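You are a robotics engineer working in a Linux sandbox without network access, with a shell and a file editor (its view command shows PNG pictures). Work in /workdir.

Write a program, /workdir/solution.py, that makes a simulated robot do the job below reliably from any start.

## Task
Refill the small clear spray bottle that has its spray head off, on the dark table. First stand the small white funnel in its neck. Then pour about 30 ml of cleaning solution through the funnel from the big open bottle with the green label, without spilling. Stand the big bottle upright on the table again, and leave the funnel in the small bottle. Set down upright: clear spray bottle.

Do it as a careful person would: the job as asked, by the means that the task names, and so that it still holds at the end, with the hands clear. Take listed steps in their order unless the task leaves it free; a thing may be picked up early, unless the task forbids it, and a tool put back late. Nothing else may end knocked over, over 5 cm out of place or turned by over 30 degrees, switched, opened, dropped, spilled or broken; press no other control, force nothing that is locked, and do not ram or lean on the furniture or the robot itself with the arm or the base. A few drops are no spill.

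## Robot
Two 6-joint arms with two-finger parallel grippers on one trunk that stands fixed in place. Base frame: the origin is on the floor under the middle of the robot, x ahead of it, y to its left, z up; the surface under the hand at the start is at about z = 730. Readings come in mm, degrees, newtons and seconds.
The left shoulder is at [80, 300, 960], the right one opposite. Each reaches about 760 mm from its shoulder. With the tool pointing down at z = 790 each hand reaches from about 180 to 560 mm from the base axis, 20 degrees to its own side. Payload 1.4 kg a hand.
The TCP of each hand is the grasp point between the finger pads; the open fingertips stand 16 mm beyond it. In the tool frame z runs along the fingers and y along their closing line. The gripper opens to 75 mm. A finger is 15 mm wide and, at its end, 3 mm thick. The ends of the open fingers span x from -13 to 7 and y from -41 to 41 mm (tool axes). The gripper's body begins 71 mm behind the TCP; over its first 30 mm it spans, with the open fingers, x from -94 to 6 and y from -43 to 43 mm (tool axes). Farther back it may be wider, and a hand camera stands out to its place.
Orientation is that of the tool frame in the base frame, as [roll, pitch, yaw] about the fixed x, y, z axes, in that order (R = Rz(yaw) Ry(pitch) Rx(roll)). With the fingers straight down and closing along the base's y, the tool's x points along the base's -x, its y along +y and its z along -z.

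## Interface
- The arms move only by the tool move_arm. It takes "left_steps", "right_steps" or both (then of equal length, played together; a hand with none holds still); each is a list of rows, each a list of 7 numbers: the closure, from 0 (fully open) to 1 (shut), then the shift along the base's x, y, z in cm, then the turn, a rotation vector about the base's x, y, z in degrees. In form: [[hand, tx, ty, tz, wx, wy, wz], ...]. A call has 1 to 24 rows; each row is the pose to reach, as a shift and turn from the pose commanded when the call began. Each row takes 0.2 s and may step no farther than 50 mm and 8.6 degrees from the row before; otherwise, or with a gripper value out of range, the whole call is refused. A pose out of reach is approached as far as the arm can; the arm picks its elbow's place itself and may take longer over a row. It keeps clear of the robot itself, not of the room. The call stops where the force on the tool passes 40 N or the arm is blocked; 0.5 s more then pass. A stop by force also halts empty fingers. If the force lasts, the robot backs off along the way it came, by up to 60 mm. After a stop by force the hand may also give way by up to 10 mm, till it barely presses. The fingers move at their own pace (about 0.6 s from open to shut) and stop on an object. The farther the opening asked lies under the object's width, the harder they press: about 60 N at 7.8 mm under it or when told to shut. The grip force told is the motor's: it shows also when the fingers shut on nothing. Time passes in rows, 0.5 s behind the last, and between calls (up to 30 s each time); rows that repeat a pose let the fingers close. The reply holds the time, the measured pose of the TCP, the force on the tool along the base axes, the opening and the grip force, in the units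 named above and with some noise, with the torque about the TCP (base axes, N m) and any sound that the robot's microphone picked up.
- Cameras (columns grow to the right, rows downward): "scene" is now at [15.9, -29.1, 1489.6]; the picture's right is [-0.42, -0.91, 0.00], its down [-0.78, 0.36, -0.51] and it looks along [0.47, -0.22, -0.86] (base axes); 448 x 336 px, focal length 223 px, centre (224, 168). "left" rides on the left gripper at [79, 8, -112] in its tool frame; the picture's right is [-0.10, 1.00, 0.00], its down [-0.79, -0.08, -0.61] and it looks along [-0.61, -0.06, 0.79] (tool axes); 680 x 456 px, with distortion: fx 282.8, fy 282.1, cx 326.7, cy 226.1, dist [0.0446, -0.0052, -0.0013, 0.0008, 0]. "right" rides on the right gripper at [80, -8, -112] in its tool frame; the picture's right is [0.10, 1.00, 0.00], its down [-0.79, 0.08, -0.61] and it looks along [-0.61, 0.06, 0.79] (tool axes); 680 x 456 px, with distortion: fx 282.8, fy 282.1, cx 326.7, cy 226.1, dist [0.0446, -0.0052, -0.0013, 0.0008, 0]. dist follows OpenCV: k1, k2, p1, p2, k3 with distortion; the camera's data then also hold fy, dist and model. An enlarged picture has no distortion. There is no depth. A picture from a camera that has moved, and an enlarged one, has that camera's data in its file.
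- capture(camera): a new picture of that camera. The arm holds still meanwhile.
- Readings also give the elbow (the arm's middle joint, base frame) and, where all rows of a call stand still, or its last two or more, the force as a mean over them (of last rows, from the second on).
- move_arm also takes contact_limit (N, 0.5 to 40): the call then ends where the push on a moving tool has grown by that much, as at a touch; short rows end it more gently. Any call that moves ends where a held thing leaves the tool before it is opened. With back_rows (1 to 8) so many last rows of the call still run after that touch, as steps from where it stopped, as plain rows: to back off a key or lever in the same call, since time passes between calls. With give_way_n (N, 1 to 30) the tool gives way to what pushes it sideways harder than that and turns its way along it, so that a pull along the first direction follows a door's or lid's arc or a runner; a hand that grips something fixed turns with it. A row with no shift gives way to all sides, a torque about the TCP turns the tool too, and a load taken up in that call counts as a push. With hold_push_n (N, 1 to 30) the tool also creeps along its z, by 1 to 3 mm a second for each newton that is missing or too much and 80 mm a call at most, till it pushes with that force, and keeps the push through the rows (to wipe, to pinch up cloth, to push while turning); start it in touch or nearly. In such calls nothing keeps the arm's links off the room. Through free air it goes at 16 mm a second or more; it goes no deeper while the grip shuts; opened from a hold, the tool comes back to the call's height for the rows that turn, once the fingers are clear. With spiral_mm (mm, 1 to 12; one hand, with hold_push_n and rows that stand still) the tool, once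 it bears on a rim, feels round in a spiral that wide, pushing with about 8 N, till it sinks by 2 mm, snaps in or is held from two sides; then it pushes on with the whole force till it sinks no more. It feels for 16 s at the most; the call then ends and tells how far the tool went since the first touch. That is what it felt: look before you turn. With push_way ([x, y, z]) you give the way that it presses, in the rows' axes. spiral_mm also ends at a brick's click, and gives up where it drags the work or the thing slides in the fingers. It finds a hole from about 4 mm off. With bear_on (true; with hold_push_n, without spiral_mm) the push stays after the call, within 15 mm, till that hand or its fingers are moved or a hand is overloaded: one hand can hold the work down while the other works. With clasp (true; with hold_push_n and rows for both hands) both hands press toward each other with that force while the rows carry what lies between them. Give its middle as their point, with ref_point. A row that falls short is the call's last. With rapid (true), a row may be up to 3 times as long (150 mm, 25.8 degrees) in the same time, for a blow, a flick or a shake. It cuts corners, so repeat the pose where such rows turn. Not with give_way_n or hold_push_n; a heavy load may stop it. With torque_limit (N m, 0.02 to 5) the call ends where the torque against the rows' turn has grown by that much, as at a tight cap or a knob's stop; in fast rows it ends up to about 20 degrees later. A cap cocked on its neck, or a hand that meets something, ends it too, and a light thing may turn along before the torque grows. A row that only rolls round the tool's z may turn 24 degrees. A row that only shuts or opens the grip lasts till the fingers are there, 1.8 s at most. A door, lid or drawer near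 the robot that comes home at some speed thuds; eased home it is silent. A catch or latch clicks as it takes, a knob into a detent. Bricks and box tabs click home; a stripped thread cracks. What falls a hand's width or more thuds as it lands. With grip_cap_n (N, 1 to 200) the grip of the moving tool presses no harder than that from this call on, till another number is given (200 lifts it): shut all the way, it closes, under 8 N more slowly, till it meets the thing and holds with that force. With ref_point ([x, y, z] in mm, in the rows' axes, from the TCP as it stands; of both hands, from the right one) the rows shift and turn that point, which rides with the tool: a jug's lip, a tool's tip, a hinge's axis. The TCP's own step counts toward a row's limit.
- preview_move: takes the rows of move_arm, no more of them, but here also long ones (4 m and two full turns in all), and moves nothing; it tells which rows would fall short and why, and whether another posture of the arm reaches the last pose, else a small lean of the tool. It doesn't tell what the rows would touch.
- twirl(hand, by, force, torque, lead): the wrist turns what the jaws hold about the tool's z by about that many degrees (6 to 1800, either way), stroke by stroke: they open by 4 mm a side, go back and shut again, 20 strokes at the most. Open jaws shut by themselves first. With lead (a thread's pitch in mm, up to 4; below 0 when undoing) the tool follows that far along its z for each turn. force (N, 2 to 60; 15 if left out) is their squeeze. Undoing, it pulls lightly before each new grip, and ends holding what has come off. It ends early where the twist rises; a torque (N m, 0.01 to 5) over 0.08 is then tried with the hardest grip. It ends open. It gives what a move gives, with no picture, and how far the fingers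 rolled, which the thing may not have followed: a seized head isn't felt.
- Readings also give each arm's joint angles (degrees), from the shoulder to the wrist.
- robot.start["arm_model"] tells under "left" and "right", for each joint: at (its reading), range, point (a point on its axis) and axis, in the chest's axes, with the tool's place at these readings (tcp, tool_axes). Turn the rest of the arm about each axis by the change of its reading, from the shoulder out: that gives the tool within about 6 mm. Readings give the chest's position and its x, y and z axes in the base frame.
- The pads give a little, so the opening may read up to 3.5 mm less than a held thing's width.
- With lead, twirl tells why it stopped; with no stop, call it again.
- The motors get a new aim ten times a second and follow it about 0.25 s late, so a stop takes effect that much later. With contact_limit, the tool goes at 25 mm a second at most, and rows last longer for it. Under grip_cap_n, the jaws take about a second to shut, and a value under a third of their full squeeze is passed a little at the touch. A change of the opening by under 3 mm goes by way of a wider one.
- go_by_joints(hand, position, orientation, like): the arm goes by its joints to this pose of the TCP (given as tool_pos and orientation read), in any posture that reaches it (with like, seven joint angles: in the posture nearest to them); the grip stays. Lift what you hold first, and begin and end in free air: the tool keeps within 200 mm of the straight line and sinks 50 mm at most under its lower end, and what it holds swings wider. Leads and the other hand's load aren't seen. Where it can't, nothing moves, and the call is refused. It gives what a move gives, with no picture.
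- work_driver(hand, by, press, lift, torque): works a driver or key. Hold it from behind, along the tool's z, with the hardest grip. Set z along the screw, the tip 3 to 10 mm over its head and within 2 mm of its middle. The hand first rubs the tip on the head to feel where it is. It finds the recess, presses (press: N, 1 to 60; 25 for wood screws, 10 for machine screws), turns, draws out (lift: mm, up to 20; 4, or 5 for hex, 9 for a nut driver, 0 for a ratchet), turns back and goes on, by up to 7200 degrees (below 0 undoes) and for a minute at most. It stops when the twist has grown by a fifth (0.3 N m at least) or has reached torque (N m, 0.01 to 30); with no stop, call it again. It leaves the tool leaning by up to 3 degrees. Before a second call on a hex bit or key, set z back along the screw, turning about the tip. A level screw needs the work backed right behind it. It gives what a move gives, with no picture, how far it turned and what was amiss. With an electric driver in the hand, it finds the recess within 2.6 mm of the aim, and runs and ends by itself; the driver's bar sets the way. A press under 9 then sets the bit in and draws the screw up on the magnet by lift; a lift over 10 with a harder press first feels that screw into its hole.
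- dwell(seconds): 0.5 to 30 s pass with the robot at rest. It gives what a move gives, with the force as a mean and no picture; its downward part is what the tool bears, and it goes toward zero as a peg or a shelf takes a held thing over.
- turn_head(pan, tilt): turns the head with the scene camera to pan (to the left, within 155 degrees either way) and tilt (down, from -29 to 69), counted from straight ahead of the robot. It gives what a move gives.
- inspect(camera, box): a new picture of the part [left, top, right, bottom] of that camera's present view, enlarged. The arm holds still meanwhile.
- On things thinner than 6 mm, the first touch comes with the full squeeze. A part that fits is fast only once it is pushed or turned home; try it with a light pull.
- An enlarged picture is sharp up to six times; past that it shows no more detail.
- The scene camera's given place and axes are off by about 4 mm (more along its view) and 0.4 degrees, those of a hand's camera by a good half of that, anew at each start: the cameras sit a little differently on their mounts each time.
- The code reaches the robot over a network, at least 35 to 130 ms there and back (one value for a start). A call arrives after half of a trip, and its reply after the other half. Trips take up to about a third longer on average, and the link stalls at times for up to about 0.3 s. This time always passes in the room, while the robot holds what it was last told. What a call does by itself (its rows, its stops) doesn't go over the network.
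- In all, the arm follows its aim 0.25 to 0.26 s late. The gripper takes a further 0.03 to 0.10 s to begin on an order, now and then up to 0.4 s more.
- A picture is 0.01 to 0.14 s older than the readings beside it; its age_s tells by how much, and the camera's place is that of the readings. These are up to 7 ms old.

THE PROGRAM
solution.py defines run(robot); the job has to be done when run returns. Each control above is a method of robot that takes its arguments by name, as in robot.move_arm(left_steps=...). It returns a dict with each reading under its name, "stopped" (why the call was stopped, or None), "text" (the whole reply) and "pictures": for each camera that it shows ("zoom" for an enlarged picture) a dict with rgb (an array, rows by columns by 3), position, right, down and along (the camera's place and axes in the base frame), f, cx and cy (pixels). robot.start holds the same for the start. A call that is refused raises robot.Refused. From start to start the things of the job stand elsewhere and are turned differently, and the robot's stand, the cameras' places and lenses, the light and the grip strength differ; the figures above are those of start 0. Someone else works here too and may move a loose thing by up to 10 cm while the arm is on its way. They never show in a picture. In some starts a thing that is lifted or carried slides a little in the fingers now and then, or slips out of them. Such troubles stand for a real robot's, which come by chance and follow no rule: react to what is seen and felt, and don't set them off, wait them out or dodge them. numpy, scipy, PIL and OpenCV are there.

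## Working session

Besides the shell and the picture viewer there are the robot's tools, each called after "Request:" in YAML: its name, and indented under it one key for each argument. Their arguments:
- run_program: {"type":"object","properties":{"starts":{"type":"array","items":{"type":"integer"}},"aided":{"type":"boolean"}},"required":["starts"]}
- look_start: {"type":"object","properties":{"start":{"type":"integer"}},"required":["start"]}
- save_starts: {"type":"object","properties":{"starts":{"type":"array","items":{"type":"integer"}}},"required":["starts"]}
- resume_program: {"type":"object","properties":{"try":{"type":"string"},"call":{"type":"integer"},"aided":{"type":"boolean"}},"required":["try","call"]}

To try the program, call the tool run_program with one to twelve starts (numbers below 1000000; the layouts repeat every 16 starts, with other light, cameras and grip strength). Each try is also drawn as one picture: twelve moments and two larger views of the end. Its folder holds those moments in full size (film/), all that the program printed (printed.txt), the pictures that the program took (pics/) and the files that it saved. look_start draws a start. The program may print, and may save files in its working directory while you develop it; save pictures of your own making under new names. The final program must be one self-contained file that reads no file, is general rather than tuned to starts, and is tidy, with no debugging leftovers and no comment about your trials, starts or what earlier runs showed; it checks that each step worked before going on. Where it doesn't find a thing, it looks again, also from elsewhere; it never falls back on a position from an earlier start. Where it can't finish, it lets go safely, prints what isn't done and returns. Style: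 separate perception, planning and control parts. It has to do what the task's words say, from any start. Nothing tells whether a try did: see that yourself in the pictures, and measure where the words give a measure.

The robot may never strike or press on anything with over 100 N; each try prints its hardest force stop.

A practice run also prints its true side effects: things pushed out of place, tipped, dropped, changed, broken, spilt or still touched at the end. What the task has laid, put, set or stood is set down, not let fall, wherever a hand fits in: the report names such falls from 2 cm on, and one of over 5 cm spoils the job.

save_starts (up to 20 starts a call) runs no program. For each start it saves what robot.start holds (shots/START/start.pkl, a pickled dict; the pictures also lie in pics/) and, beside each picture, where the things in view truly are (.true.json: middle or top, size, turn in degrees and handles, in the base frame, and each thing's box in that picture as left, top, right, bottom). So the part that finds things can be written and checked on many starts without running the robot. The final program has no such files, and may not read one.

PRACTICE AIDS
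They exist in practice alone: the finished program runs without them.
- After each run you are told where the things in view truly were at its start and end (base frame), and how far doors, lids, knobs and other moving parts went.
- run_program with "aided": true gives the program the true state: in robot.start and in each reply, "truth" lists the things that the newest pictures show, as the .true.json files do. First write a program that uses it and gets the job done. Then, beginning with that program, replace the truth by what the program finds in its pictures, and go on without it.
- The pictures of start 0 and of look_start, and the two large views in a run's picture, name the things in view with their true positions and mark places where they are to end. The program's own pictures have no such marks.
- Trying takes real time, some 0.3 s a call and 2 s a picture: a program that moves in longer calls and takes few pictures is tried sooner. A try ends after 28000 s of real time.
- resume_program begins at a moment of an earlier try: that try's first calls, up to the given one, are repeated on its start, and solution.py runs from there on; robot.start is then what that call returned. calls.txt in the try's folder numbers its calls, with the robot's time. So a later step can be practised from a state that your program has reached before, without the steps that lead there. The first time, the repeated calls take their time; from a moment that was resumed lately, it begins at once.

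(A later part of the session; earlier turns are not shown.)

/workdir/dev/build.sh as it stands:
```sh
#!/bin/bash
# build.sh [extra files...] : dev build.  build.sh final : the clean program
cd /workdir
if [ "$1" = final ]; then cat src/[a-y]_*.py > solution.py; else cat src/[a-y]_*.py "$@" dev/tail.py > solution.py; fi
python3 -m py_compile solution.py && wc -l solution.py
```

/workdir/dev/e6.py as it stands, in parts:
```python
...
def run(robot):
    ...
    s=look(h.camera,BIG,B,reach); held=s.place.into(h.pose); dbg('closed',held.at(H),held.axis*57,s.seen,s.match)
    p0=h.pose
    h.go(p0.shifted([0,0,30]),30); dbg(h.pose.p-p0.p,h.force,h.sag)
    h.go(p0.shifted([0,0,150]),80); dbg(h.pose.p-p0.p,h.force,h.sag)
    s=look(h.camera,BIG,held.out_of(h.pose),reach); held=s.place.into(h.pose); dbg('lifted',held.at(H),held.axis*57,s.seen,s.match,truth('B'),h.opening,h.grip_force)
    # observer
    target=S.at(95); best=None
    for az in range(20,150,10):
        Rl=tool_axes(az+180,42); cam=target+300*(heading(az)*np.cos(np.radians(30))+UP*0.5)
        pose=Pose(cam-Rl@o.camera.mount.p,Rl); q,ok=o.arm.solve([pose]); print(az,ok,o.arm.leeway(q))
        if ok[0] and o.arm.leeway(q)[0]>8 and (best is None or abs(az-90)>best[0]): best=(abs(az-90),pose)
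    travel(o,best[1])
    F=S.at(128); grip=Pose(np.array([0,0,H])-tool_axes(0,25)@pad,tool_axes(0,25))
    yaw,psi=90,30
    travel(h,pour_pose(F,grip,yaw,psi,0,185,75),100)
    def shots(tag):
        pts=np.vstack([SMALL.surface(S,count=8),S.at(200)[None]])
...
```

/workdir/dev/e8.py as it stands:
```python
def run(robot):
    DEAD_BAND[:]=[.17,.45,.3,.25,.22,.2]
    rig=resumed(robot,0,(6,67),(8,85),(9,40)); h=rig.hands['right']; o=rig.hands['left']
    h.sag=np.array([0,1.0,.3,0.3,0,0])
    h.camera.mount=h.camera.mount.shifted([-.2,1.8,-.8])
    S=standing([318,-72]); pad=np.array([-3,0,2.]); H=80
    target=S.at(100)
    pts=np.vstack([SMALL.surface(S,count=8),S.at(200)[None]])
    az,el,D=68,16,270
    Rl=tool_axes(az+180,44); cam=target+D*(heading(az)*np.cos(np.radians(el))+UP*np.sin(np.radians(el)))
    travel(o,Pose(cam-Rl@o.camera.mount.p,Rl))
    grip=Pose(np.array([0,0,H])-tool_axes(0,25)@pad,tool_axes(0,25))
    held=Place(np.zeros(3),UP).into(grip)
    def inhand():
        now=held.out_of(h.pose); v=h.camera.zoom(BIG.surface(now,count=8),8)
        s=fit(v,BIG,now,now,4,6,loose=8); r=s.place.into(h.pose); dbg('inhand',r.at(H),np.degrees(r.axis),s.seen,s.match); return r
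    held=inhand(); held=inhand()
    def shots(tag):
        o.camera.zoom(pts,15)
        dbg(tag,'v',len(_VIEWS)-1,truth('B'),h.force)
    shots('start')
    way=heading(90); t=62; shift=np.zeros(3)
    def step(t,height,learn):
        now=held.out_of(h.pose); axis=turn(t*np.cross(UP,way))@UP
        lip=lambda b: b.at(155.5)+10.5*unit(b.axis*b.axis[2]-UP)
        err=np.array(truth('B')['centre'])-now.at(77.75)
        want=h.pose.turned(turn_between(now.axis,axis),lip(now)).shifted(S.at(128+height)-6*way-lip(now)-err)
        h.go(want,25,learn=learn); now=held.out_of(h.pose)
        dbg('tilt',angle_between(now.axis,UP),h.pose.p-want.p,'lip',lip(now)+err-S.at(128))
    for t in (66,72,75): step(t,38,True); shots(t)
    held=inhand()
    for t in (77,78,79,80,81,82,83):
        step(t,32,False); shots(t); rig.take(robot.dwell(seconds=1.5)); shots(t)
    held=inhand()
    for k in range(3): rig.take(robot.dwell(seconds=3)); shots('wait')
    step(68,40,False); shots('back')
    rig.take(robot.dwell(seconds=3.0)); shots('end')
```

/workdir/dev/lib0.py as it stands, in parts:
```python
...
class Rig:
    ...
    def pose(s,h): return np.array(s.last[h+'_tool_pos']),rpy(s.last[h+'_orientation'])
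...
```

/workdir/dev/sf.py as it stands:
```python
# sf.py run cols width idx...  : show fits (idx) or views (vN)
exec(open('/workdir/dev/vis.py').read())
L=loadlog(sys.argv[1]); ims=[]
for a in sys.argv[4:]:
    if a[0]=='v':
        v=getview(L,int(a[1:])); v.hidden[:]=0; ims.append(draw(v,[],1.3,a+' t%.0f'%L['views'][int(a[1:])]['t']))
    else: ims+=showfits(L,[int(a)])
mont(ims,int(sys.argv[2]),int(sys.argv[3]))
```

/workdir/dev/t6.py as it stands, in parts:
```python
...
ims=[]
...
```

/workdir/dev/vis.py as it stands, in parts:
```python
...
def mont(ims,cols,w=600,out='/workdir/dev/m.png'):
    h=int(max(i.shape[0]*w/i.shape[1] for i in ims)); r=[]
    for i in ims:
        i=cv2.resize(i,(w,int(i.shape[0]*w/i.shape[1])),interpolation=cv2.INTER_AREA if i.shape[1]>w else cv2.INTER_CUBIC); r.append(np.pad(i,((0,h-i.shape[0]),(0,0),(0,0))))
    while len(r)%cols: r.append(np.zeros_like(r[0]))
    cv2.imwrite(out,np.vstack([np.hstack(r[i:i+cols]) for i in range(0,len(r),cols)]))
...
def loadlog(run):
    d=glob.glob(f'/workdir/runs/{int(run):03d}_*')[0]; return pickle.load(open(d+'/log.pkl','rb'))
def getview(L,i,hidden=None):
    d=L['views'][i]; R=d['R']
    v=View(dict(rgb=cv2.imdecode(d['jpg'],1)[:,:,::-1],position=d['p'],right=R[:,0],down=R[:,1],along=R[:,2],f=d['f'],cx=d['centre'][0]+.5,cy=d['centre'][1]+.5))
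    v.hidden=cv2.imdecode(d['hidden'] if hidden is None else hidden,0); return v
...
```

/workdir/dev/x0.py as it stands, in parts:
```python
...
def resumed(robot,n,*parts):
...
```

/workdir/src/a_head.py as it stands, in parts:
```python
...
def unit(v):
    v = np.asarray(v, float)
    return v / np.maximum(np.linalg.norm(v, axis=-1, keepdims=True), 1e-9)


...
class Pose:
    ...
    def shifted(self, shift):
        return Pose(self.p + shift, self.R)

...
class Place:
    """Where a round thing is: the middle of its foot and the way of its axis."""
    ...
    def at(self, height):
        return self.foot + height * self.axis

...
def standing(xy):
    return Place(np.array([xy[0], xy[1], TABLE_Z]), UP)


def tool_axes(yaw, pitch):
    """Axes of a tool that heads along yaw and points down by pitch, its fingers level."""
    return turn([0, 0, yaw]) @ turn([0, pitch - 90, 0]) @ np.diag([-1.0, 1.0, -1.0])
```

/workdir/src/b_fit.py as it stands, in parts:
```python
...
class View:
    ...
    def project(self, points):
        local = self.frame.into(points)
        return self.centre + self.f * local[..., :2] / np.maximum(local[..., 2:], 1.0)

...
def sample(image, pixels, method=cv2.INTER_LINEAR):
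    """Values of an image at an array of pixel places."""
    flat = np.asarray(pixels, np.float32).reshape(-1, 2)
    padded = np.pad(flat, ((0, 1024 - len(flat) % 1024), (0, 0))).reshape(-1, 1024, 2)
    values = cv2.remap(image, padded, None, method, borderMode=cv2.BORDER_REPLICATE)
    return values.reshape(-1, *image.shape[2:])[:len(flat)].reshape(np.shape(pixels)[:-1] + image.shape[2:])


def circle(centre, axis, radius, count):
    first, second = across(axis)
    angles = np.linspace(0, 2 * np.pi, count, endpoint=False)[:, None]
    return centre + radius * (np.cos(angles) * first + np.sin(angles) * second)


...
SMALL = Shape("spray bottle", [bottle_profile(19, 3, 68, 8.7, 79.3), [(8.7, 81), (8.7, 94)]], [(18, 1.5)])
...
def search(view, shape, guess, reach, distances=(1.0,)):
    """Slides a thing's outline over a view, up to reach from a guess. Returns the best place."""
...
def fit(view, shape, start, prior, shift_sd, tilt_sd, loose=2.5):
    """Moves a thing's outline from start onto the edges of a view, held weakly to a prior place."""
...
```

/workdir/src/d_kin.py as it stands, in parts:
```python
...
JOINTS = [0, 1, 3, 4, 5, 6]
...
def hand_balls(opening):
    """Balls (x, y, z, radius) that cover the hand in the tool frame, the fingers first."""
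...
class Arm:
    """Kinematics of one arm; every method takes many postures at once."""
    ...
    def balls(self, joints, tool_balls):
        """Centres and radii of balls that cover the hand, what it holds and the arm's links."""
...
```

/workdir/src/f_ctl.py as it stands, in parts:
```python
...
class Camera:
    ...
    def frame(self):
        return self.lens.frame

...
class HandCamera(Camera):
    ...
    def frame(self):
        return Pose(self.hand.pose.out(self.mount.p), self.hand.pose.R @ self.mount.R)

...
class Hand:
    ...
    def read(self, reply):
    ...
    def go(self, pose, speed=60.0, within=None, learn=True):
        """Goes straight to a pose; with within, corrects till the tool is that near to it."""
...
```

```bash
cd /workdir; head -32 runs/010_start0/printed.txt | cut -c1-200; python3 dev/sf.py 10 3 620 0 1 3 v2 v5 v24
```

```text
  256.0 #2 f1 inhand [-0.7  0.   1.5] [-50.2   0.8 -27.5] 0.42 0.67
  256.0 #3 f2 inhand [ 2. -0.  1.] [-49.1   0.7 -29.4] 0.39 0.9
  256.0 #4 f2 start v 2 {'centre': [319.0, -160.0, 885.0], 'yaw': -170.0, 'tilt': 59, 'foot_top_z': [812.0, 958.0]} [ 1.4  3.1 -2.3]
  259.8 #5 f2 tilt 63.76 [-3.2  4.  -2.2] lip [-2.1 -2.9 38.5]
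  259.8 #6 f2 66 v 3 {'centre': [316.0, -150.0, 873.0], 'yaw': -175.0, 'tilt': 63, 'foot_top_z': [803.0, 944.0]} [-1.8 -2.9 -3.4]
  263.2 #7 f2 tilt 70.15 [-0.7  4.8 -1.7] lip [-0.3 -1.7 38.7]
  263.2 #8 f2 72 v 4 {'centre': [318.0, -150.0, 882.0], 'yaw': -176.0, 'tilt': 69, 'foot_top_z': [817.0, 946.0]} [-1.3 -2.4 -3.1]
  265.6 #9 f2 tilt 74.42 [-1.2  1.9 -0.3] lip [-1.5 -4.2 38.5]
  265.6 #10 f2 75 v 5 {'centre': [318.0, -154.0, 886.0], 'yaw': -176.0, 'tilt': 73, 'foot_top_z': [825.0, 946.0]} [-2.3 -3.5 -3.1]
  265.6 #11 f3 inhand [2.5 0.4 0.5] [-48.7   1.1 -30.2] 0.39 0.88
  267.9 #12 f3 tilt 75.73 [1.1 1.1 0.1] lip [ 0.8 -5.1 33.7]
  267.9 #13 f3 77 v 7 {'centre': [319.0, -154.0, 883.0], 'yaw': -178.0, 'tilt': 75, 'foot_top_z': [824.0, 941.0]} [-1.7 -3.5 -2.3]
  270.3 #15 f3 77 v 8 {'centre': [319.0, -154.0, 883.0], 'yaw': -178.0, 'tilt': 75, 'foot_top_z': [824.0, 941.0]} [-1.  -3.6 -2.5]
  272.1 #16 f3 tilt 75.88 [ 1.8  2.7 -0.2] lip [ 1.5 -3.5 34.5]
  272.1 #17 f3 78 v 9 {'centre': [320.0, -154.0, 883.0], 'yaw': -178.0, 'tilt': 75, 'foot_top_z': [825.0, 942.0]} [-0.9 -3.4 -3.6]
  274.5 #19 f3 78 v 10 {'centre': [320.0, -154.0, 883.0], 'yaw': -178.0, 'tilt': 75, 'foot_top_z': [825.0, 942.0]} [-1.7 -3.  -3.4]
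  276.5 #20 f3 tilt 75.88 [ 2.   2.6 -2.1] lip [ 1.8 -3.7 33.9]
  276.5 #21 f3 79 v 11 {'centre': [320.0, -154.0, 883.0], 'yaw': -178.0, 'tilt': 75, 'foot_top_z': [825.0, 942.0]} [-1.1 -3.3 -3.1]
  278.9 #23 f3 79 v 12 {'centre': [320.0, -153.0, 883.0], 'yaw': -178.0, 'tilt': 75, 'foot_top_z': [825.0, 942.0]} [-2.2 -2.5 -2.8]
  281.2 #24 f3 tilt 75.73 [ 1.9  4.1 -2.9] lip [ 1.4 -2.4 34.6]
  281.2 #25 f3 80 v 13 {'centre': [320.0, -153.0, 884.0], 'yaw': -177.0, 'tilt': 75, 'foot_top_z': [826.0, 943.0]} [-1.5 -3.  -3.4]
  283.5 #27 f3 80 v 14 {'centre': [320.0, -152.0, 884.0], 'yaw': -177.0, 'tilt': 75, 'foot_top_z': [826.0, 943.0]} [-1.5 -2.3 -2.8]
  286.2 #28 f3 tilt 75.56 [ 1.6  5.2 -3.5] lip [ 1.3 -1.3 35.5]
  286.2 #29 f3 81 v 15 {'centre': [320.0, -152.0, 884.0], 'yaw': -178.0, 'tilt': 75, 'foot_top_z': [826.0, 943.0]} [-1.  -2.9 -2.7]
  288.6 #31 f3 81 v 16 {'centre': [320.0, -151.0, 884.0], 'yaw': -178.0, 'tilt': 75, 'foot_top_z': [826.0, 943.0]} [-1.2 -3.9 -2.8]
  291.6 #32 f3 tilt 75.73 [ 1.5  5.8 -4.2] lip [ 0.9 -0.7 35.9]
  291.6 #33 f3 82 v 17 {'centre': [320.0, -151.0, 885.0], 'yaw': -177.0, 'tilt': 75, 'foot_top_z': [827.0, 944.0]} [-1.2 -2.7 -3.2]
  294.0 #35 f3 82 v 18 {'centre': [320.0, -151.0, 886.0], 'yaw': -177.0, 'tilt': 75, 'foot_top_z': [827.0, 944.0]} [-0.4 -3.9 -2.2]
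  297.3 #36 f3 tilt 75.28 [ 1.5  7.7 -6. ] lip [ 0.9  1.2 36. ]
  297.3 #37 f3 83 v 19 {'centre': [319.0, -149.0, 884.0], 'yaw': -177.0, 'tilt': 74, 'foot_top_z': [825.0, 943.0]} [-0.7 -3.5 -1.5]
  299.7 #39 f3 83 v 20 {'centre': [319.0, -149.0, 884.0], 'yaw': -177.0, 'tilt': 74, 'foot_top_z': [825.0, 943.0]} [-1.4 -4.2 -2.2]
  299.7 #40 f4 inhand [2.4 0.4 0.3] [-48.4   1.1 -30.7] 0.39 0.89
```

View /workdir/dev/m.png

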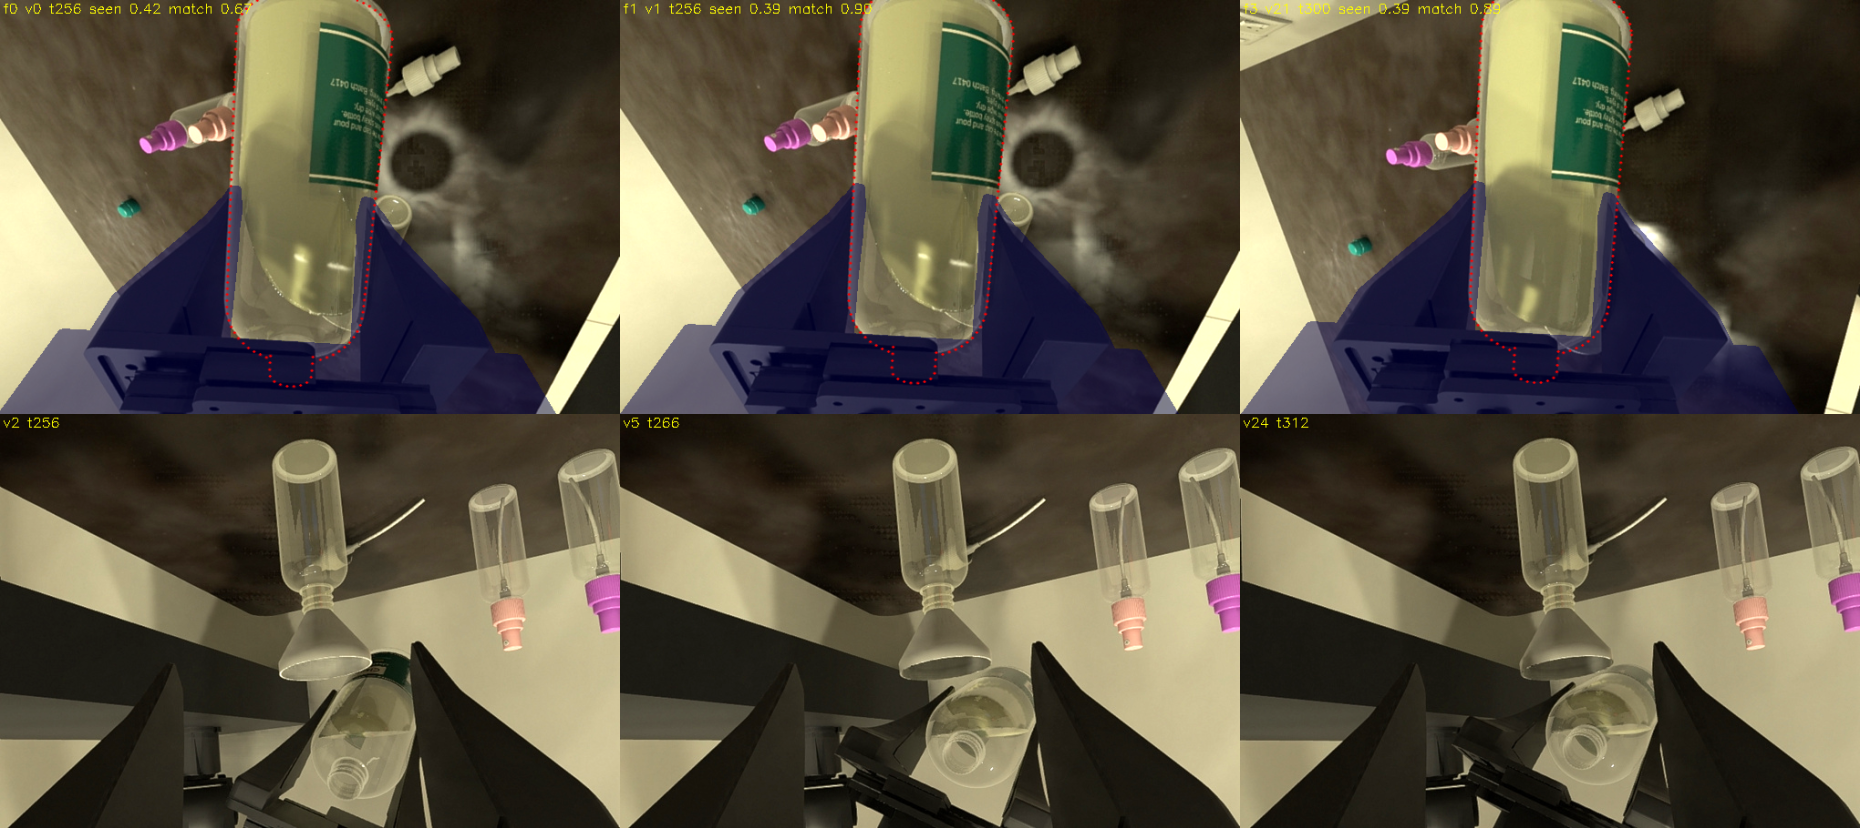

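```bash
cd /workdir; python3 - <<'EOF'
exec(open('dev/vis.py').read())
L=loadlog(10)
for i,(n,k,r) in enumerate(L['calls']):
    if n=='move_arm' and 'right_steps' in k: print(i,len(k['right_steps']),np.array(k['right_steps'][-1]),r['right_joint angles'],r['right_orientation'],r['right_ft_torque'])
print(L['calls'][35][2]['text'])
EOF
```

```text
4 12 [ 0.33 -0.39  1.12 -1.43 -5.16  2.8  -3.88] [49.1, 10.4, 0.0, 122.1, 36.6, 114.0, -27.4] [-153.8, -0.9, -106.0] [0.17, 0.01, 0.04]
6 13 [ 0.33  0.02 -0.27  0.71 -7.28  0.42  0.49] [50.7, 14.3, 0.0, 117.2, 43.1, 117.8, -26.8] [-152.6, -7.2, -105.6] [0.15, -0.02, 0.0]
8 8 [ 0.33 -0.07 -0.39  0.28 -4.19  0.31  0.28] [51.7, 16.2, 0.0, 115.4, 46.4, 120.5, -26.6] [-151.4, -11.3, -105.2] [0.11, 0.05, 0.03]
11 6 [ 0.33 -0.   -0.1  -0.34 -2.95  0.2  -0.91] [51.7, 18.3, 0.0, 114.1, 47.7, 121.5, -25.6] [-151.1, -13.2, -106.1] [0.1, 0.06, 0.01]
15 5 [ 0.33  0.02 -0.09  0.11 -1.02  0.04  0.03] [51.8, 18.5, 0.0, 113.8, 47.9, 121.7, -25.4] [-150.9, -13.3, -106.2] [0.15, 0.0, 0.01]
19 6 [ 0.33 -0.01  0.06  0.21 -0.99 -0.2  -0.02] [51.8, 18.6, 0.0, 113.6, 48.1, 121.7, -25.3] [-150.9, -13.3, -106.3] [0.08, 0.04, -0.02]
23 7 [ 0.33  0.02 -0.06  0.16 -0.99 -0.01  0.01] [51.8, 18.4, 0.0, 113.6, 48.0, 121.6, -25.7] [-151.1, -13.2, -105.9] [0.1, 0.03, 0.03]
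27 9 [ 0.33 -0.   -0.01  0.1  -1.    0.15  0.05] [51.9, 18.5, 0.0, 113.3, 48.2, 121.5, -25.3] [-151.0, -13.0, -106.1] [0.14, -0.01, -0.01]
31 11 [ 0.33 -0.02  0.    0.16 -0.98 -0.13 -0.01] [52.0, 18.6, 0.0, 113.0, 48.7, 121.5, -25.4] [-151.1, -13.2, -105.9] [0.12, 0.04, 0.01]
35 12 [ 0.33 -0.03  0.06  0.02 -0.99  0.17  0.04] [52.3, 18.7, 0.0, 113.2, 48.1, 121.4, -25.1] [-151.0, -12.7, -106.0] [0.11, 0.08, -0.01]
t: 297.3
left_tool_pos: [354.9, 47.0, 887.1]
left_orientation: [179.8, 46.7, 67.9]
left_wrist_force: [-1.6, 0.8, 0.9]
left_ft_torque: [-0.03, 0.03, 0.01]
left_opening: 75.1
left_grip_force: 0.1
left_joint angles: [27.2, 24.1, 0.0, 101.6, 48.6, 43.6, -82.4]
left_elbow: [176.8, 243.1, 1199.4]
right_tool_pos: [316.9, -135.3, 885.0]
right_orientation: [-151.0, -12.7, -106.0]
right_wrist_force: [-0.7, -3.5, -1.5]
right_ft_torque: [0.11, 0.08, -0.01]
right_opening: 61.5
right_grip_force: 26.5
right_joint angles: [52.3, 18.7, 0.0, 113.2, 48.1, 121.4, -25.1]
right_elbow: [124.9, -214.3, 1209.8]
right joints allow a turn about the tool's z of: [150.0, 0.0]
chest position: [-0.1, -0.1, 960.0]
chest axes: [[1.0, 0.0, 0.0], [0.0, 1.0, 0.0], [0.0, 0.0, 1.0]]
head pan, tilt: [-25.1, 59.0]
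```

```bash
cd /workdir; python3 - <<'EOF'
exec(open('dev/vis.py').read())
for run in (8,9,10):
  L=loadlog(run)
  for i,(n,k,r) in enumerate(L['calls']):
    if n=='move_arm' and 'right_steps' in k and (run>8 or i>22): print(run,i,r['right_joint angles'],r['right_orientation'],[l[-16:] for l in r['text'].split('\n') if 'right joints allow' in l])
EOF
cat > dev/e9.py <<'EOF'

def run(robot):
    rig=resumed(robot,0,(6,67),(8,85),(9,40),(10,11)); h=rig.hands['right']; o=rig.hands['left']
    def prev(v):
        r=robot.preview_move(right_steps=[[h.closure,0,0,0,*(np.array(v,float)*k)] for k in range(1,9)]); print(v,r['text'])
    for v in ([-2,0,0],[0,2,0],[0,-2,0],[0,0,2],[0,0,-2]): prev(v)
    o.go(o.pose.shifted([0,120,60]),150)
    for v in ([-2,0,0],): prev(v)
EOF
dev/build.sh dev/x0.py dev/e9.py
```

```text
8 23 [7.3, -30.4, 0.0, 149.0, 8.2, 45.0, -29.0] [-177.5, 64.9, -118.7] [': [150.0, -90.0]']
8 24 [27.6, -21.8, 0.0, 138.5, 25.4, 78.8, -38.1] [-161.5, 35.3, -104.6] [': [170.0, -80.0]']
8 25 [45.8, 1.4, 0.0, 130.5, 28.6, 109.0, -34.4] [-153.6, 5.9, -101.8] [': [160.0, -80.0]']
8 28 [47.1, 4.4, 0.0, 129.3, 30.1, 112.1, -33.7] [-152.9, 1.9, -102.0] [': [160.0, -80.0]']
8 32 [47.7, 5.5, 0.0, 127.8, 31.9, 113.7, -33.5] [-152.3, 0.0, -101.9] [': [160.0, -30.0]']
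8 36 [48.3, 6.5, 0.0, 126.6, 33.5, 114.8, -33.2] [-152.1, -1.8, -101.9] [': [160.0, -20.0]']
8 40 [48.6, 7.0, 0.0, 126.0, 34.5, 115.6, -33.0] [-151.9, -2.8, -101.9] [': [160.0, -20.0]']
8 44 [48.9, 7.6, 0.0, 125.1, 35.7, 116.1, -32.7] [-151.8, -3.7, -102.0] [': [160.0, -10.0]']
8 48 [49.2, 8.3, 0.0, 124.2, 36.6, 116.8, -32.3] [-151.5, -4.4, -102.2] [': [160.0, -10.0]']
8 52 [49.5, 8.6, 0.0, 123.8, 37.5, 117.4, -32.4] [-151.4, -5.5, -102.0] [': [160.0, -10.0]']
8 56 [49.7, 9.4, 0.0, 122.9, 38.5, 118.0, -31.9] [-151.2, -6.3, -102.3] [': [160.0, -10.0]']
8 60 [50.2, 9.8, 0.0, 122.3, 39.6, 119.1, -31.8] [-150.7, -7.6, -102.1] ['of: [160.0, 0.0]']
8 64 [50.4, 10.3, 0.0, 121.7, 40.4, 119.5, -31.4] [-150.6, -8.2, -102.4] ['of: [160.0, 0.0]']
8 68 [50.6, 11.2, 0.0, 120.7, 41.5, 120.0, -31.4] [-150.7, -9.3, -102.2] ['of: [160.0, 0.0]']
8 81 [45.9, 1.8, 0.0, 130.3, 29.3, 110.5, -34.4] [-152.9, 4.3, -102.0] [': [160.0, -80.0]']
9 8 [48.2, 5.1, 0.0, 126.1, 33.7, 114.2, -32.9] [-151.7, 0.3, -102.0] [': [160.0, -80.0]']
9 10 [49.7, 8.0, 0.0, 122.2, 38.8, 117.4, -31.6] [-151.0, -4.3, -102.5] [': [160.0, -80.0]']
9 12 [50.5, 9.6, 0.0, 120.2, 41.6, 119.4, -31.1] [-150.2, -7.0, -102.6] [': [160.0, -90.0]']
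9 16 [50.9, 10.4, 0.0, 119.3, 42.7, 119.9, -30.8] [-150.1, -8.0, -102.5] [': [160.0, -90.0]']
9 20 [51.1, 11.1, 0.0, 118.5, 43.7, 120.6, -30.5] [-150.0, -9.0, -102.7] [': [160.0, -90.0]']
9 24 [51.4, 11.3, 0.0, 117.9, 44.5, 121.2, -30.2] [-149.5, -9.5, -102.7] [': [160.0, -90.0]']
9 28 [51.7, 12.5, 0.0, 117.0, 45.8, 121.7, -29.9] [-149.7, -10.9, -102.7] [': [160.0, -90.0]']
9 32 [52.0, 12.5, 0.0, 116.4, 46.5, 122.3, -29.7] [-149.3, -11.3, -102.7] [': [160.0, -90.0]']
9 37 [46.9, 2.6, 0.0, 127.8, 31.6, 111.9, -33.3] [-152.2, 3.6, -102.4] [': [160.0, -80.0]']
10 4 [49.1, 10.4, 0.0, 122.1, 36.6, 114.0, -27.4] [-153.8, -0.9, -106.0] [': [150.0, -90.0]']
10 6 [50.7, 14.3, 0.0, 117.2, 43.1, 117.8, -26.8] [-152.6, -7.2, -105.6] [': [150.0, -90.0]']
10 8 [51.7, 16.2, 0.0, 115.4, 46.4, 120.5, -26.6] [-151.4, -11.3, -105.2] [': [150.0, -90.0]']
10 11 [51.7, 18.3, 0.0, 114.1, 47.7, 121.5, -25.6] [-151.1, -13.2, -106.1] ['of: [150.0, 0.0]']
10 15 [51.8, 18.5, 0.0, 113.8, 47.9, 121.7, -25.4] [-150.9, -13.3, -106.2] ['of: [150.0, 0.0]']
10 19 [51.8, 18.6, 0.0, 113.6, 48.1, 121.7, -25.3] [-150.9, -13.3, -106.3] ['of: [150.0, 0.0]']
10 23 [51.8, 18.4, 0.0, 113.6, 48.0, 121.6, -25.7] [-151.1, -13.2, -105.9] ['of: [150.0, 0.0]']
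10 27 [51.9, 18.5, 0.0, 113.3, 48.2, 121.5, -25.3] [-151.0, -13.0, -106.1] ['of: [150.0, 0.0]']
10 31 [52.0, 18.6, 0.0, 113.0, 48.7, 121.5, -25.4] [-151.1, -13.2, -105.9] ['of: [150.0, 0.0]']
10 35 [52.3, 18.7, 0.0, 113.2, 48.1, 121.4, -25.1] [-151.0, -12.7, -106.0] ['of: [150.0, 0.0]']
810 solution.py
```

Request:
resume_program:
  try: "010_start0"
  call: 203
  aided: true

```text
start 0: the program ran to its end; ended at 271 s after 7 calls; force stops 0; side effects: solution bottle tipped; solution bottle is still touched; picture: runs/011_start0/film.png
truly, at the start (base frame, mm): small white funnel middle [412.0, -72.0, 760.0], turned 173.0 degrees; white-topped spray bottle middle [318.0, -72.0, 777.0], turned -176.0 degrees; solution bottle middle [583.0, -88.0, 808.0], turned 130.0 degrees; dark table top [600.0, 292.0, 730.0], turned 180.0 degrees; pink spray button middle [419.0, -181.0, 837.0], slid to -0.0 (shut 0.0, open 5.0); pink spray head middle [419.0, -181.0, 805.0], turned -140.0 degrees; purple spray button middle [476.0, -173.0, 837.0], slid to -0.0 (shut 0.0, open 5.0); white spray button middle [280.0, -197.0, 740.0], slid to -0.0 (shut 0.0, open 5.0); white spray head middle [309.0, -184.0, 740.0], turned 115.0 degrees; purple spray head middle [476.0, -173.0, 805.0], turned -30.0 degrees; pink-topped spray bottle middle [419.0, -181.0, 776.0], turned -140.0 degrees; dip tube of the white head middle [356.0, -164.0, 736.0], turned to 0.1 degrees (shut -32.0, open 32.0); dip tube of the pink head middle [422.0, -179.0, 756.0], turned to -0.1 degrees (shut -32.0, open 32.0); purple-topped spray bottle middle [476.0, -173.0, 776.0], turned -30.0 degrees; dip tube of the purple head middle [472.0, -175.0, 756.0], turned to -0.1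 degrees (shut -32.0, open 32.0); blue spray button middle [470.0, 650.0, 837.0], slid to -0.0 (shut 0.0, open 5.0)
truly, at the end (base frame, mm): small white funnel middle [318.0, -72.0, 828.0], turned -178.0 degrees; white-topped spray bottle middle [318.0, -72.0, 777.0], turned -176.0 degrees; solution bottle middle [319.0, -153.0, 886.0], turned -176.0 degrees; pink spray button middle [419.0, -181.0, 837.0], slid to -0.0 (shut 0.0, open 5.0); pink spray head middle [419.0, -181.0, 805.0], turned -140.0 degrees; white spray head middle [309.0, -184.0, 740.0], turned 115.0 degrees; dip tube of the white head middle [356.0, -164.0, 736.0], turned to 0.1 degrees (shut -32.0, open 32.0); pink-topped spray bottle middle [419.0, -181.0, 776.0], turned -140.0 degrees; white spray button middle [280.0, -197.0, 740.0], slid to -0.0 (shut 0.0, open 5.0); purple spray button middle [476.0, -173.0, 837.0], slid to -0.0 (shut 0.0, open 5.0); dip tube of the pink head middle [422.0, -179.0, 756.0], turned to -0.1 degrees (shut -32.0, open 32.0); purple spray head middle [476.0, -173.0, 805.0], turned -30.0 degrees; purple-topped spray bottle middle [476.0, -173.0, 776.0], turned -30.0 degrees; dip tube of the purple head middle [472.0, -175.0, 756.0], turned to -0.1 degrees (shut -32.0, open 32.0)
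truly, parts that move: pink spray button slides from 0 (shut) to 5 (open) mm: -0 at the start, -0 to -0 on the way, -0 at the end; purple spray button slides from 0 (shut) to 5 (open) mm: -0 at the start, -0 to -0 on the way, -0 at the end; white spray button slides from 0 (shut) to 5 (open) mm: -0 at the start, -0 to -0 on the way, -0 at the end; dip tube of the white head turns from -32 (shut) to 32 (open) degrees: 0.1 at the start, 0.1 to 0.1 on the way, 0.1 at the end; dip tube of the pink head turns from -32 (shut) to 32 (open) degrees: -0.1 at the start, -0.1 to -0.1 on the way, -0.1 at the end; dip tube of the purple head turns from -32 (shut) to 32 (open) degrees: -0.1 at the start, -0.1 to -0.1 on the way, -0.1 at the end; blue spray button slides from 0 (shut) to 5 (open) mm: -0 at the start, -0 to -0 on the way, -0 at the end; flip lid of the solution bottle turns from 0 (shut) to 150 (open) degrees: -0 at the start, -0 to -0 on the way, -0 at the end
   [1 preview_move] None ['right hand would fall short: row 3, 4, 5, 6, 7, 8 (row 3: the arm would meet the other arm; short by 0.0 mm and 4.0 degrees; no clear posture reaches the last pose from here; it does with the tool turned by [13.0, 0.0, 8.0] degrees about the base axes)']
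[-2, 0, 0] right hand would fall short: row 3, 4, 5, 6, 7, 8 (row 3: the arm would meet the other arm; short by 0.0 mm and 4.0 degrees; no clear posture reaches the last pose from here; it does with the tool turned by [13.0, 0.0, 8.0] degrees about the base axes)
   [2 preview_move] None ['every row is in reach']
[0, 2, 0] every row is in reach
   [3 preview_move] None ['every row is in reach']
[0, -2, 0] every row is in reach
   [4 preview_move] None ['every row is in reach']
[0, 0, 2] every row is in reach
   [5 preview_move] None ['right hand would fall short: row 5, 6, 7, 8 (row 5: the arm would meet the other arm; short by 1.0 mm and 4.0 degrees; no clear posture reaches the last pose from here; it does with the tool turned by [8.0, 12.0, -3.0] degrees about the base axes)']
[0, 0, -2] right hand would fall short: row 5, 6, 7, 8 (row 5: the arm would meet the other arm; short by 1.0 mm and 4.0 degrees; no clear posture reaches the last pose from here; it does with the tool turned by [8.0, 12.0, -3.0] degrees about the base axes)
   [7 preview_move] None ['every row is in reach']
[-2, 0, 0] every row is in reach
real 15 cpu 3
```

```bash
cd /workdir; python3 - <<'EOF'
exec(open('dev/vis.py').read())
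st=loadlog(6)['start']; A={s:Arm(st,s) for s in('left','right')}
for run,idx in ((8,(23,28,40,68)),(9,(32,)),(10,(4,8,11,35))):
  L=loadlog(run)
  for i in idx:
    r=L['calls'][i][2]; B={}
    for s in A: B[s]=A[s].balls(np.array(r[s+'_joint angles'])[JOINTS],hand_balls(r[s+'_opening']))
    d=np.linalg.norm(B['left'][0][0][:,None]-B['right'][0][0],axis=2)-B['left'][1][:,None]-B['right'][1]
    a,b=np.unravel_index(d.argmin(),d.shape); print(run,i,d.min(),a,b,len(d),B['left'][0][0][a],B['right'][0][0][b])
EOF
```

```text
8 23 109.77918812876621 26 27 75 [ 193.63  -45.34 1042.39] [ 273.44 -153.04 1050.32]
8 28 29.594925094038388 26 58 75 [ 193.7   -45.53 1042.68] [ 250.68  -95.56 1025.08]
8 40 23.10998469633617 26 58 75 [ 193.6   -45.24 1041.96] [ 251.09  -84.14 1025.4 ]
8 68 10.315851703332356 27 65 75 [ 255.02   28.88 1042.26] [ 293.27  -17.12 1032.81]
9 32 34.630233299013625 34 65 75 [ 354.25   53.48 1025.46] [ 292.1    -4.13 1040.9 ]
10 4 39.33393637329243 34 65 75 [303.58  54.66 990.24] [ 300.48  -23.28 1036.79]
10 8 11.561928595176205 34 65 75 [303.58  54.66 990.24] [ 298.57    0.93 1022.87]
10 11 4.039999465150721 34 65 75 [303.58  54.66 990.24] [ 301.6     4.73 1014.48]
10 35 0.020144022254939387 34 65 75 [303.86  54.01 990.15] [ 300.18    9.56 1015.95]
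```

```bash
cd /workdir; python3 - <<'EOF'
s=open('dev/e8.py').read()
s=s.replace("(9,40))","(9,40),(10,11))").replace("az,el,D=68,16,270","az,el,D=68,16,345").replace("Rl=tool_axes(az+180,44)","Rl=tool_axes(az+180,42)")
s=s.replace("    for t in (66,72,75): step(t,38,True); shots(t)\n    held=inhand()\n","    step(76,33,True)\n")
s=s.replace("for t in (77,78,79,80,81,82,83):","for t in (78,79,80,81,82,83):").replace("held=inhand(); held=inhand()","held=Place(np.array([2.5,.4,.5])-80*unit([-48.7,1.1,-30.2]),unit([-48.7,1.1,-30.2]))")
s=s.replace("    held=inhand()\n    for k in range(3)","    for k in range(3)").replace("step(68,40,False); shots('back')","step(70,40,False); shots('back')")
open('dev/e8.py','w').write(s)
EOF
dev/build.sh dev/x0.py dev/e8.py
```

```text
838 solution.py
```

Request:
resume_program:
  try: "010_start0"
  call: 203
  aided: true

```text
start 0: the program ran to its end; ended at 317 s after 37 calls; force stops 0; side effects: solution bottle tipped; solution bottle is still touched; picture: runs/012_start0/film.png
truly, at the start (base frame, mm): small white funnel middle [412.0, -72.0, 760.0], turned 173.0 degrees; white-topped spray bottle middle [318.0, -72.0, 777.0], turned -176.0 degrees; solution bottle middle [583.0, -88.0, 808.0], turned 130.0 degrees; dark table top [600.0, 292.0, 730.0], turned 180.0 degrees; pink spray button middle [419.0, -181.0, 837.0], slid to -0.0 (shut 0.0, open 5.0); pink spray head middle [419.0, -181.0, 805.0], turned -140.0 degrees; purple spray button middle [476.0, -173.0, 837.0], slid to -0.0 (shut 0.0, open 5.0); white spray button middle [280.0, -197.0, 740.0], slid to -0.0 (shut 0.0, open 5.0); white spray head middle [309.0, -184.0, 740.0], turned 115.0 degrees; purple spray head middle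 [476.0, -173.0, 805.0], turned -30.0 degrees; pink-topped spray bottle middle [419.0, -181.0, 776.0], turned -140.0 degrees; dip tube of the white head middle [356.0, -164.0, 736.0], turned to 0.1 degrees (shut -32.0, open 32.0); dip tube of the pink head middle [422.0, -179.0, 756.0], turned to -0.1 degrees (shut -32.0, open 32.0); purple-topped spray bottle middle [476.0, -173.0, 776.0], turned -30.0 degrees; dip tube of the purple head middle [472.0, -175.0, 756.0], turned to -0.1 degrees (shut -32.0, open 32.0); blue spray button middle [470.0, 650.0, 837.0], slid to -0.0 (shut 0.0, open 5.0)
truly, at the end (base frame, mm): small white funnel middle [318.0, -72.0, 828.0], turned -178.0 degrees; white-topped spray bottle middle [318.0, -72.0, 777.0], turned -176.0 degrees; solution bottle middle [316.0, -152.0, 879.0], turned -175.0 degrees; pink spray button middle [419.0, -181.0, 837.0], slid to -0.0 (shut 0.0, open 5.0); pink spray head middle [419.0, -181.0, 805.0], turned -140.0 degrees; white spray head middle [309.0, -184.0, 740.0], turned 115.0 degrees; dip tube of the white head middle [356.0, -164.0, 736.0], turned to 0.1 degrees (shut -32.0, open 32.0); white spray button middle [280.0, -197.0, 740.0], slid to -0.0 (shut 0.0, open 5.0); pink-topped spray bottle middle [419.0, -181.0, 776.0], turned -140.0 degrees; dip tube of the pink head middle [422.0, -179.0, 756.0], turned to -0.1 degrees (shut -32.0, open 32.0); purple spray button middle [476.0, -173.0, 837.0], slid to -0.0 (shut 0.0, open 5.0); purple spray head middle [476.0, -173.0, 805.0], turned -30.0 degrees; purple-topped spray bottle middle [476.0, -173.0, 776.0], turned -30.0 degrees; dip tube of the purple head middle [472.0, -175.0, 756.0], turned to -0.1 degrees (shut -32.0, open 32.0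); flip lid of the solution bottle middle [750.0, -30.0, 750.0], turned to -0.0 degrees (shut 0.0, open 150.0); teal cap middle [750.0, -30.0, 740.0], turned 180.0 degrees
truly, parts that move: pink spray button slides from 0 (shut) to 5 (open) mm: -0 at the start, -0 to -0 on the way, -0 at the end; purple spray button slides from 0 (shut) to 5 (open) mm: -0 at the start, -0 to -0 on the way, -0 at the end; white spray button slides from 0 (shut) to 5 (open) mm: -0 at the start, -0 to -0 on the way, -0 at the end; dip tube of the white head turns from -32 (shut) to 32 (open) degrees: 0.1 at the start, 0.1 to 0.1 on the way, 0.1 at the end; dip tube of the pink head turns from -32 (shut) to 32 (open) degrees: -0.1 at the start, -0.1 to -0.1 on the way, -0.1 at the end; dip tube of the purple head turns from -32 (shut) to 32 (open) degrees: -0.1 at the start, -0.1 to -0.1 on the way, -0.1 at the end; blue spray button slides from 0 (shut) to 5 (open) mm: -0 at the start, -0 to -0 on the way, -0 at the end; flip lid of the solution bottle turns from 0 (shut) to 150 (open) degrees: -0 at the start, -0 to -0 on the way, -0 at the end
7 f0 78 v 2 {'centre': [317.0, -153.0, 881.0], 'yaw': -178.0, 'tilt': 76, 'foot_top_z': [823.0, 939.0]} [-1.  -2.2 -2.3]
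  277.2 #8 f0 tilt 77.37 [-1.3  3.3 -3.5] lip [-1.  -2.8 30.6]
  277.2 #9 f0 79 v 3 {'centre': [317.0, -153.0, 882.0], 'yaw': -178.0, 'tilt': 77, 'foot_top_z': [825.0, 939.0]} [-1.7 -2.3 -3.6]
  279.6 #11 f0 79 v 4 {'centre': [317.0, -153.0, 882.0], 'yaw': -178.0, 'tilt': 77, 'foot_top_z': [825.0, 939.0]} [-1.5 -1.6 -3.1]
  281.4 #12 f0 tilt 78.47 [-1.   3.1 -3.5] lip [-0.6 -3.  30.4]
  281.4 #13 f0 80 v 5 {'centre': [317.0, -153.0, 883.0], 'yaw': -179.0, 'tilt': 78, 'foot_top_z': [827.0, 939.0]} [-0.3 -2.6 -2.5]
  283.8 #15 f0 80 v 6 {'centre': [317.0, -153.0, 883.0], 'yaw': -179.0, 'tilt': 78, 'foot_top_z': [827.0, 939.0]} [-0.6 -1.5 -3.1]
  285.7 #16 f0 tilt 79.22 [-1.7  3.7 -3.5] lip [-1.2 -2.4 30.8]
  285.7 #17 f0 81 v 7 {'centre': [316.0, -153.0, 885.0], 'yaw': -179.0, 'tilt': 79, 'foot_top_z': [830.0, 940.0]} [-1.7 -3.5 -2.8]
  288.1 #19 f0 81 v 8 {'centre': [316.0, -152.0, 885.0], 'yaw': -179.0, 'tilt': 79, 'foot_top_z': [830.0, 941.0]} [-1.  -2.8 -2.8]
  290.1 #20 f0 tilt 80.32 [-1.1  3.9 -2.7] lip [-0.8 -2.1 31.5]
  290.1 #21 f0 82 v 9 {'centre': [317.0, -153.0, 887.0], 'yaw': -179.0, 'tilt': 80, 'foot_top_z': [833.0, 941.0]} [-1.1 -2.4 -2.5]
  292.5 #23 f0 82 v 10 {'centre': [317.0, -152.0, 887.0], 'yaw': -179.0, 'tilt': 80, 'foot_top_z': [833.0, 941.0]} [-0.8 -2.8 -2.5]
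  294.4 #24 f0 tilt 81.38 [-0.8  3.9 -2.2] lip [-0.7 -2.1 31.9]
  294.4 #25 f0 83 v 11 {'centre': [318.0, -153.0, 889.0], 'yaw': -179.0, 'tilt': 81, 'foot_top_z': [836.0, 941.0]} [-1.7 -3.1 -2.6]
  296.8 #27 f0 83 v 12 {'centre': [318.0, -153.0, 889.0], 'yaw': -179.0, 'tilt': 81, 'foot_top_z': [836.0, 942.0]} [-1.1 -3.5 -3.8]
  300.6 #29 f0 wait v 13 {'centre': [318.0, -153.0, 889.0], 'yaw': -179.0, 'tilt': 81, 'foot_top_z': [836.0, 942.0]} [-1.4 -3.5 -3.7]
  304.5 #31 f0 wait v 14 {'centre': [318.0, -153.0, 889.0], 'yaw': -179.0, 'tilt': 81, 'foot_top_z': [836.0, 942.0]} [-1.4 -3.5 -2.6]
  308.4 #33 f0 wait v 15 {'centre': [318.0, -153.0, 889.0], 'yaw': -179.0, 'tilt': 81, 'foot_top_z': [836.0, 942.0]} [-0.2 -3.  -2.2]
  312.9 #34 f0 tilt 69.52 [ 0.6  2.2 -0.3] lip [ 0.7 -4.  40.3]
  312.9 #35 f0 back v 16 {'centre': [316.0, -152.0, 879.0], 'yaw': -175.0, 'tilt': 69, 'foot_top_z': [813.0, 946.0]} [ 2.4  3.6 -4.5]
  316.7 #37 f0 end v 17 {'centre': [316.0, -152.0, 879.0], 'yaw': -175.0, 'tilt': 69, 'foot_top_z': [813.0, 946.0]} [ 1.9  3.4 -3.8]
real 498 cpu 3
```

```bash
cd /workdir; python3 - <<'EOF'
exec(open('dev/vis.py').read())
L=loadlog(12); ims=[]
for i in range(2,18):
    v=getview(L,i); im=np.clip(v.rgb[::-1,::-1,::-1]*1.5,0,255).astype('u1')[:,230:460].copy(); cv2.putText(im,'v%d t%.1f'%(i,L['views'][i]['t']),(3,14),0,.5,(0,255,255),1); ims.append(im)
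mont(ims,8,236)
EOF
```

```text
(no output)
```

View /workdir/dev/m.png

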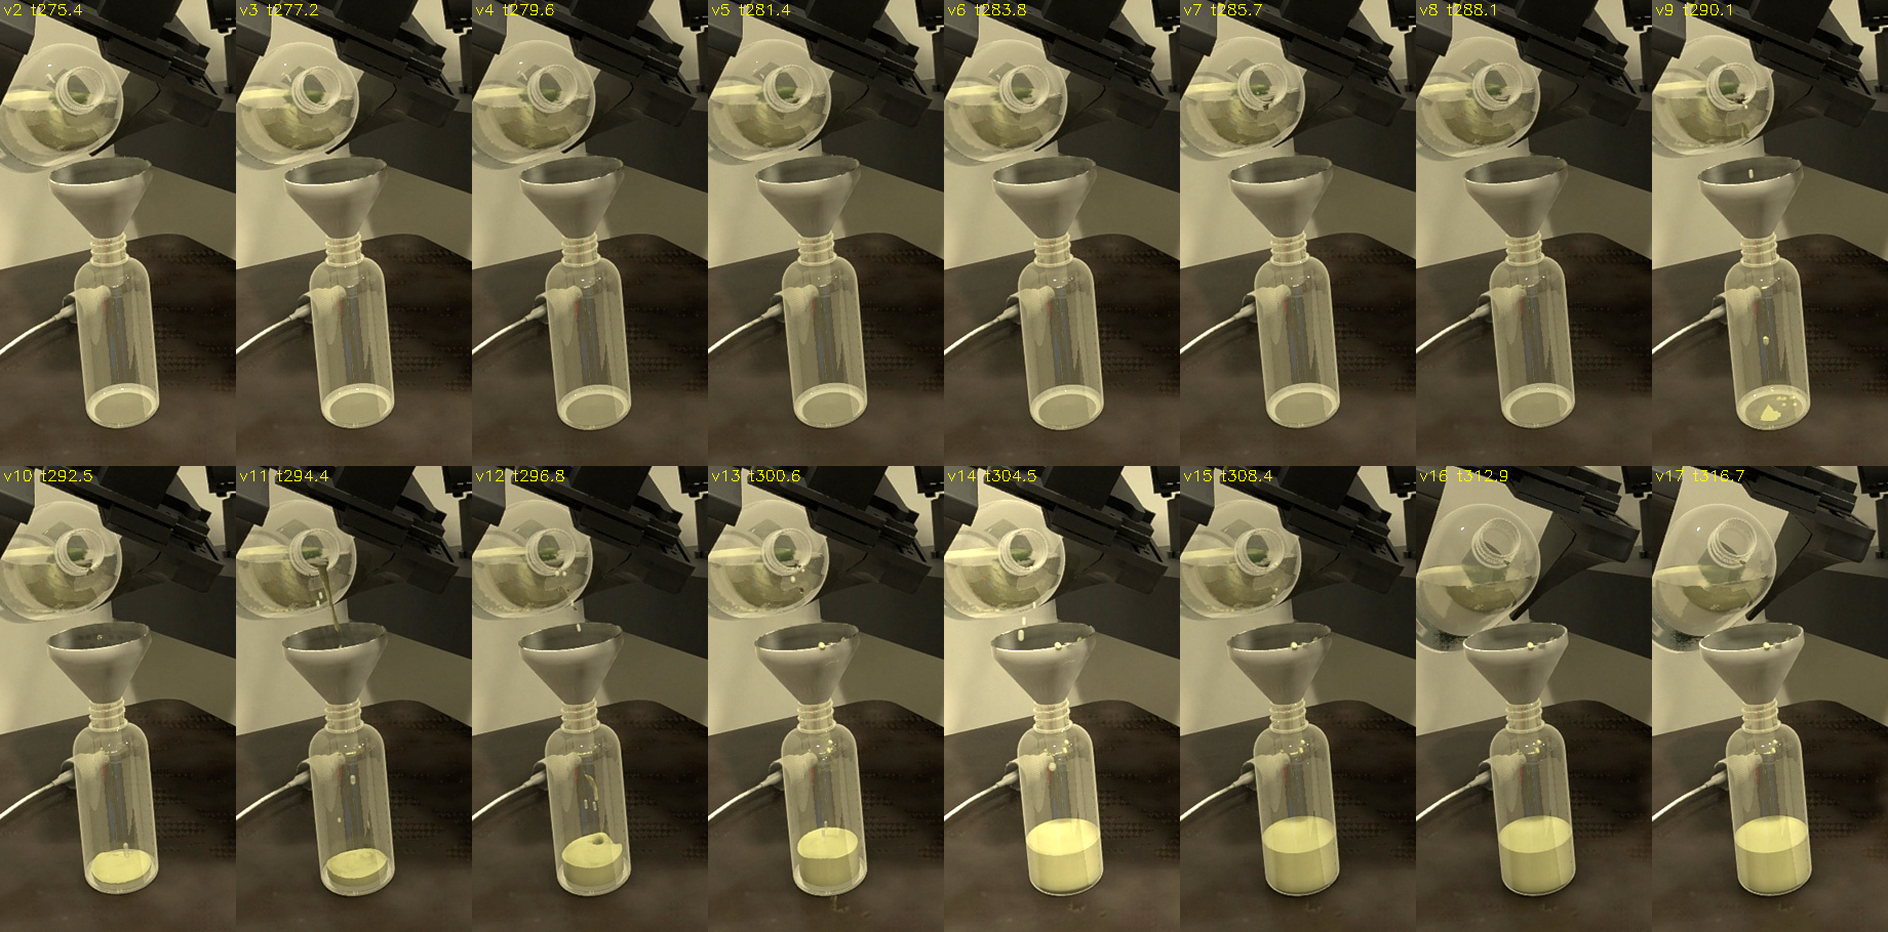

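```bash
cd /workdir; python3 - <<'EOF'
exec(open('dev/vis.py').read())
L=loadlog(12); ims=[]
for i in (10,12,13,14,17):
    v=getview(L,i); im=np.clip(v.rgb[::-1,::-1,::-1]*1.5,0,255).astype('u1')[320:456,290:400].copy(); ims.append(im)
for i in (9,11,12,13,14):
    v=getview(L,i); im=np.clip(v.rgb[::-1,::-1,::-1]*1.5,0,255).astype('u1')[60:196,270:380].copy(); ims.append(im)
mont(ims,5,380)
S=standing([318,-72]); v=getview(L,17)
s=fit(v,SMALL,search(v,SMALL,S,25,[.97,1,1.03]),S,15,4); print(s)
for r in (18,):
  for h in np.arange(24,34,.5):
    P=circle(s.place.at(h),s.place.axis,r,60); near=(P-s.place.at(h))@unit(v.frame.p-P.mean(0))>6
    t=sample(v.rgb,v.project(P)); print(h,t[near].mean(0),t[(P-s.place.at(h))@unit(v.frame.p-P.mean(0))<-6].mean(0))
EOF
```

```text
Sighting(place=Place(foot=array([315.1 , -68.6 , 735.28]), axis=array([0.04, 0.06, 1.  ])), seen=1.0, match=0.80780029296875)
24.0 [133.55 126.51  78.04] [82.24 76.42 53.25]
24.5 [147.32 140.37  88.82] [82.36 76.59 55.  ]
25.0 [152.08 145.1   91.13] [82.38 76.69 55.6 ]
25.5 [151.65 144.78  89.24] [82.43 76.71 55.8 ]
26.0 [151.84 145.2   89.26] [82.75 76.98 56.01]
26.5 [151.84 145.26  89.32] [82.32 76.45 55.41]
27.0 [151.68 145.01  89.53] [82.61 76.94 55.76]
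27.5 [151.87 145.12  89.91] [82.8  77.27 55.89]
28.0 [151.81 145.13  89.77] [82.97 77.34 55.94]
28.5 [151.73 145.14  89.53] [83.16 77.48 56.14]
29.0 [151.77 145.05  89.74] [83.22 77.5  56.11]
29.5 [151.56 144.9   89.67] [83.25 77.48 55.97]
30.0 [151.61 145.03  89.76] [83.57 77.77 56.26]
30.5 [151.21 144.67  89.49] [84.06 78.21 56.82]
31.0 [150.9  144.3   89.32] [83.99 78.14 56.85]
31.5 [150.71 144.    89.39] [83.89 78.08 56.53]
32.0 [149.91 143.2   89.01] [83.95 78.21 56.42]
32.5 [149.05 142.36  88.46] [84.09 78.21 56.44]
33.0 [148.25 141.57  88.09] [83.93 78.04 56.19]
33.5 [147.7  141.08  88.01] [84.29 78.53 56.54]
```

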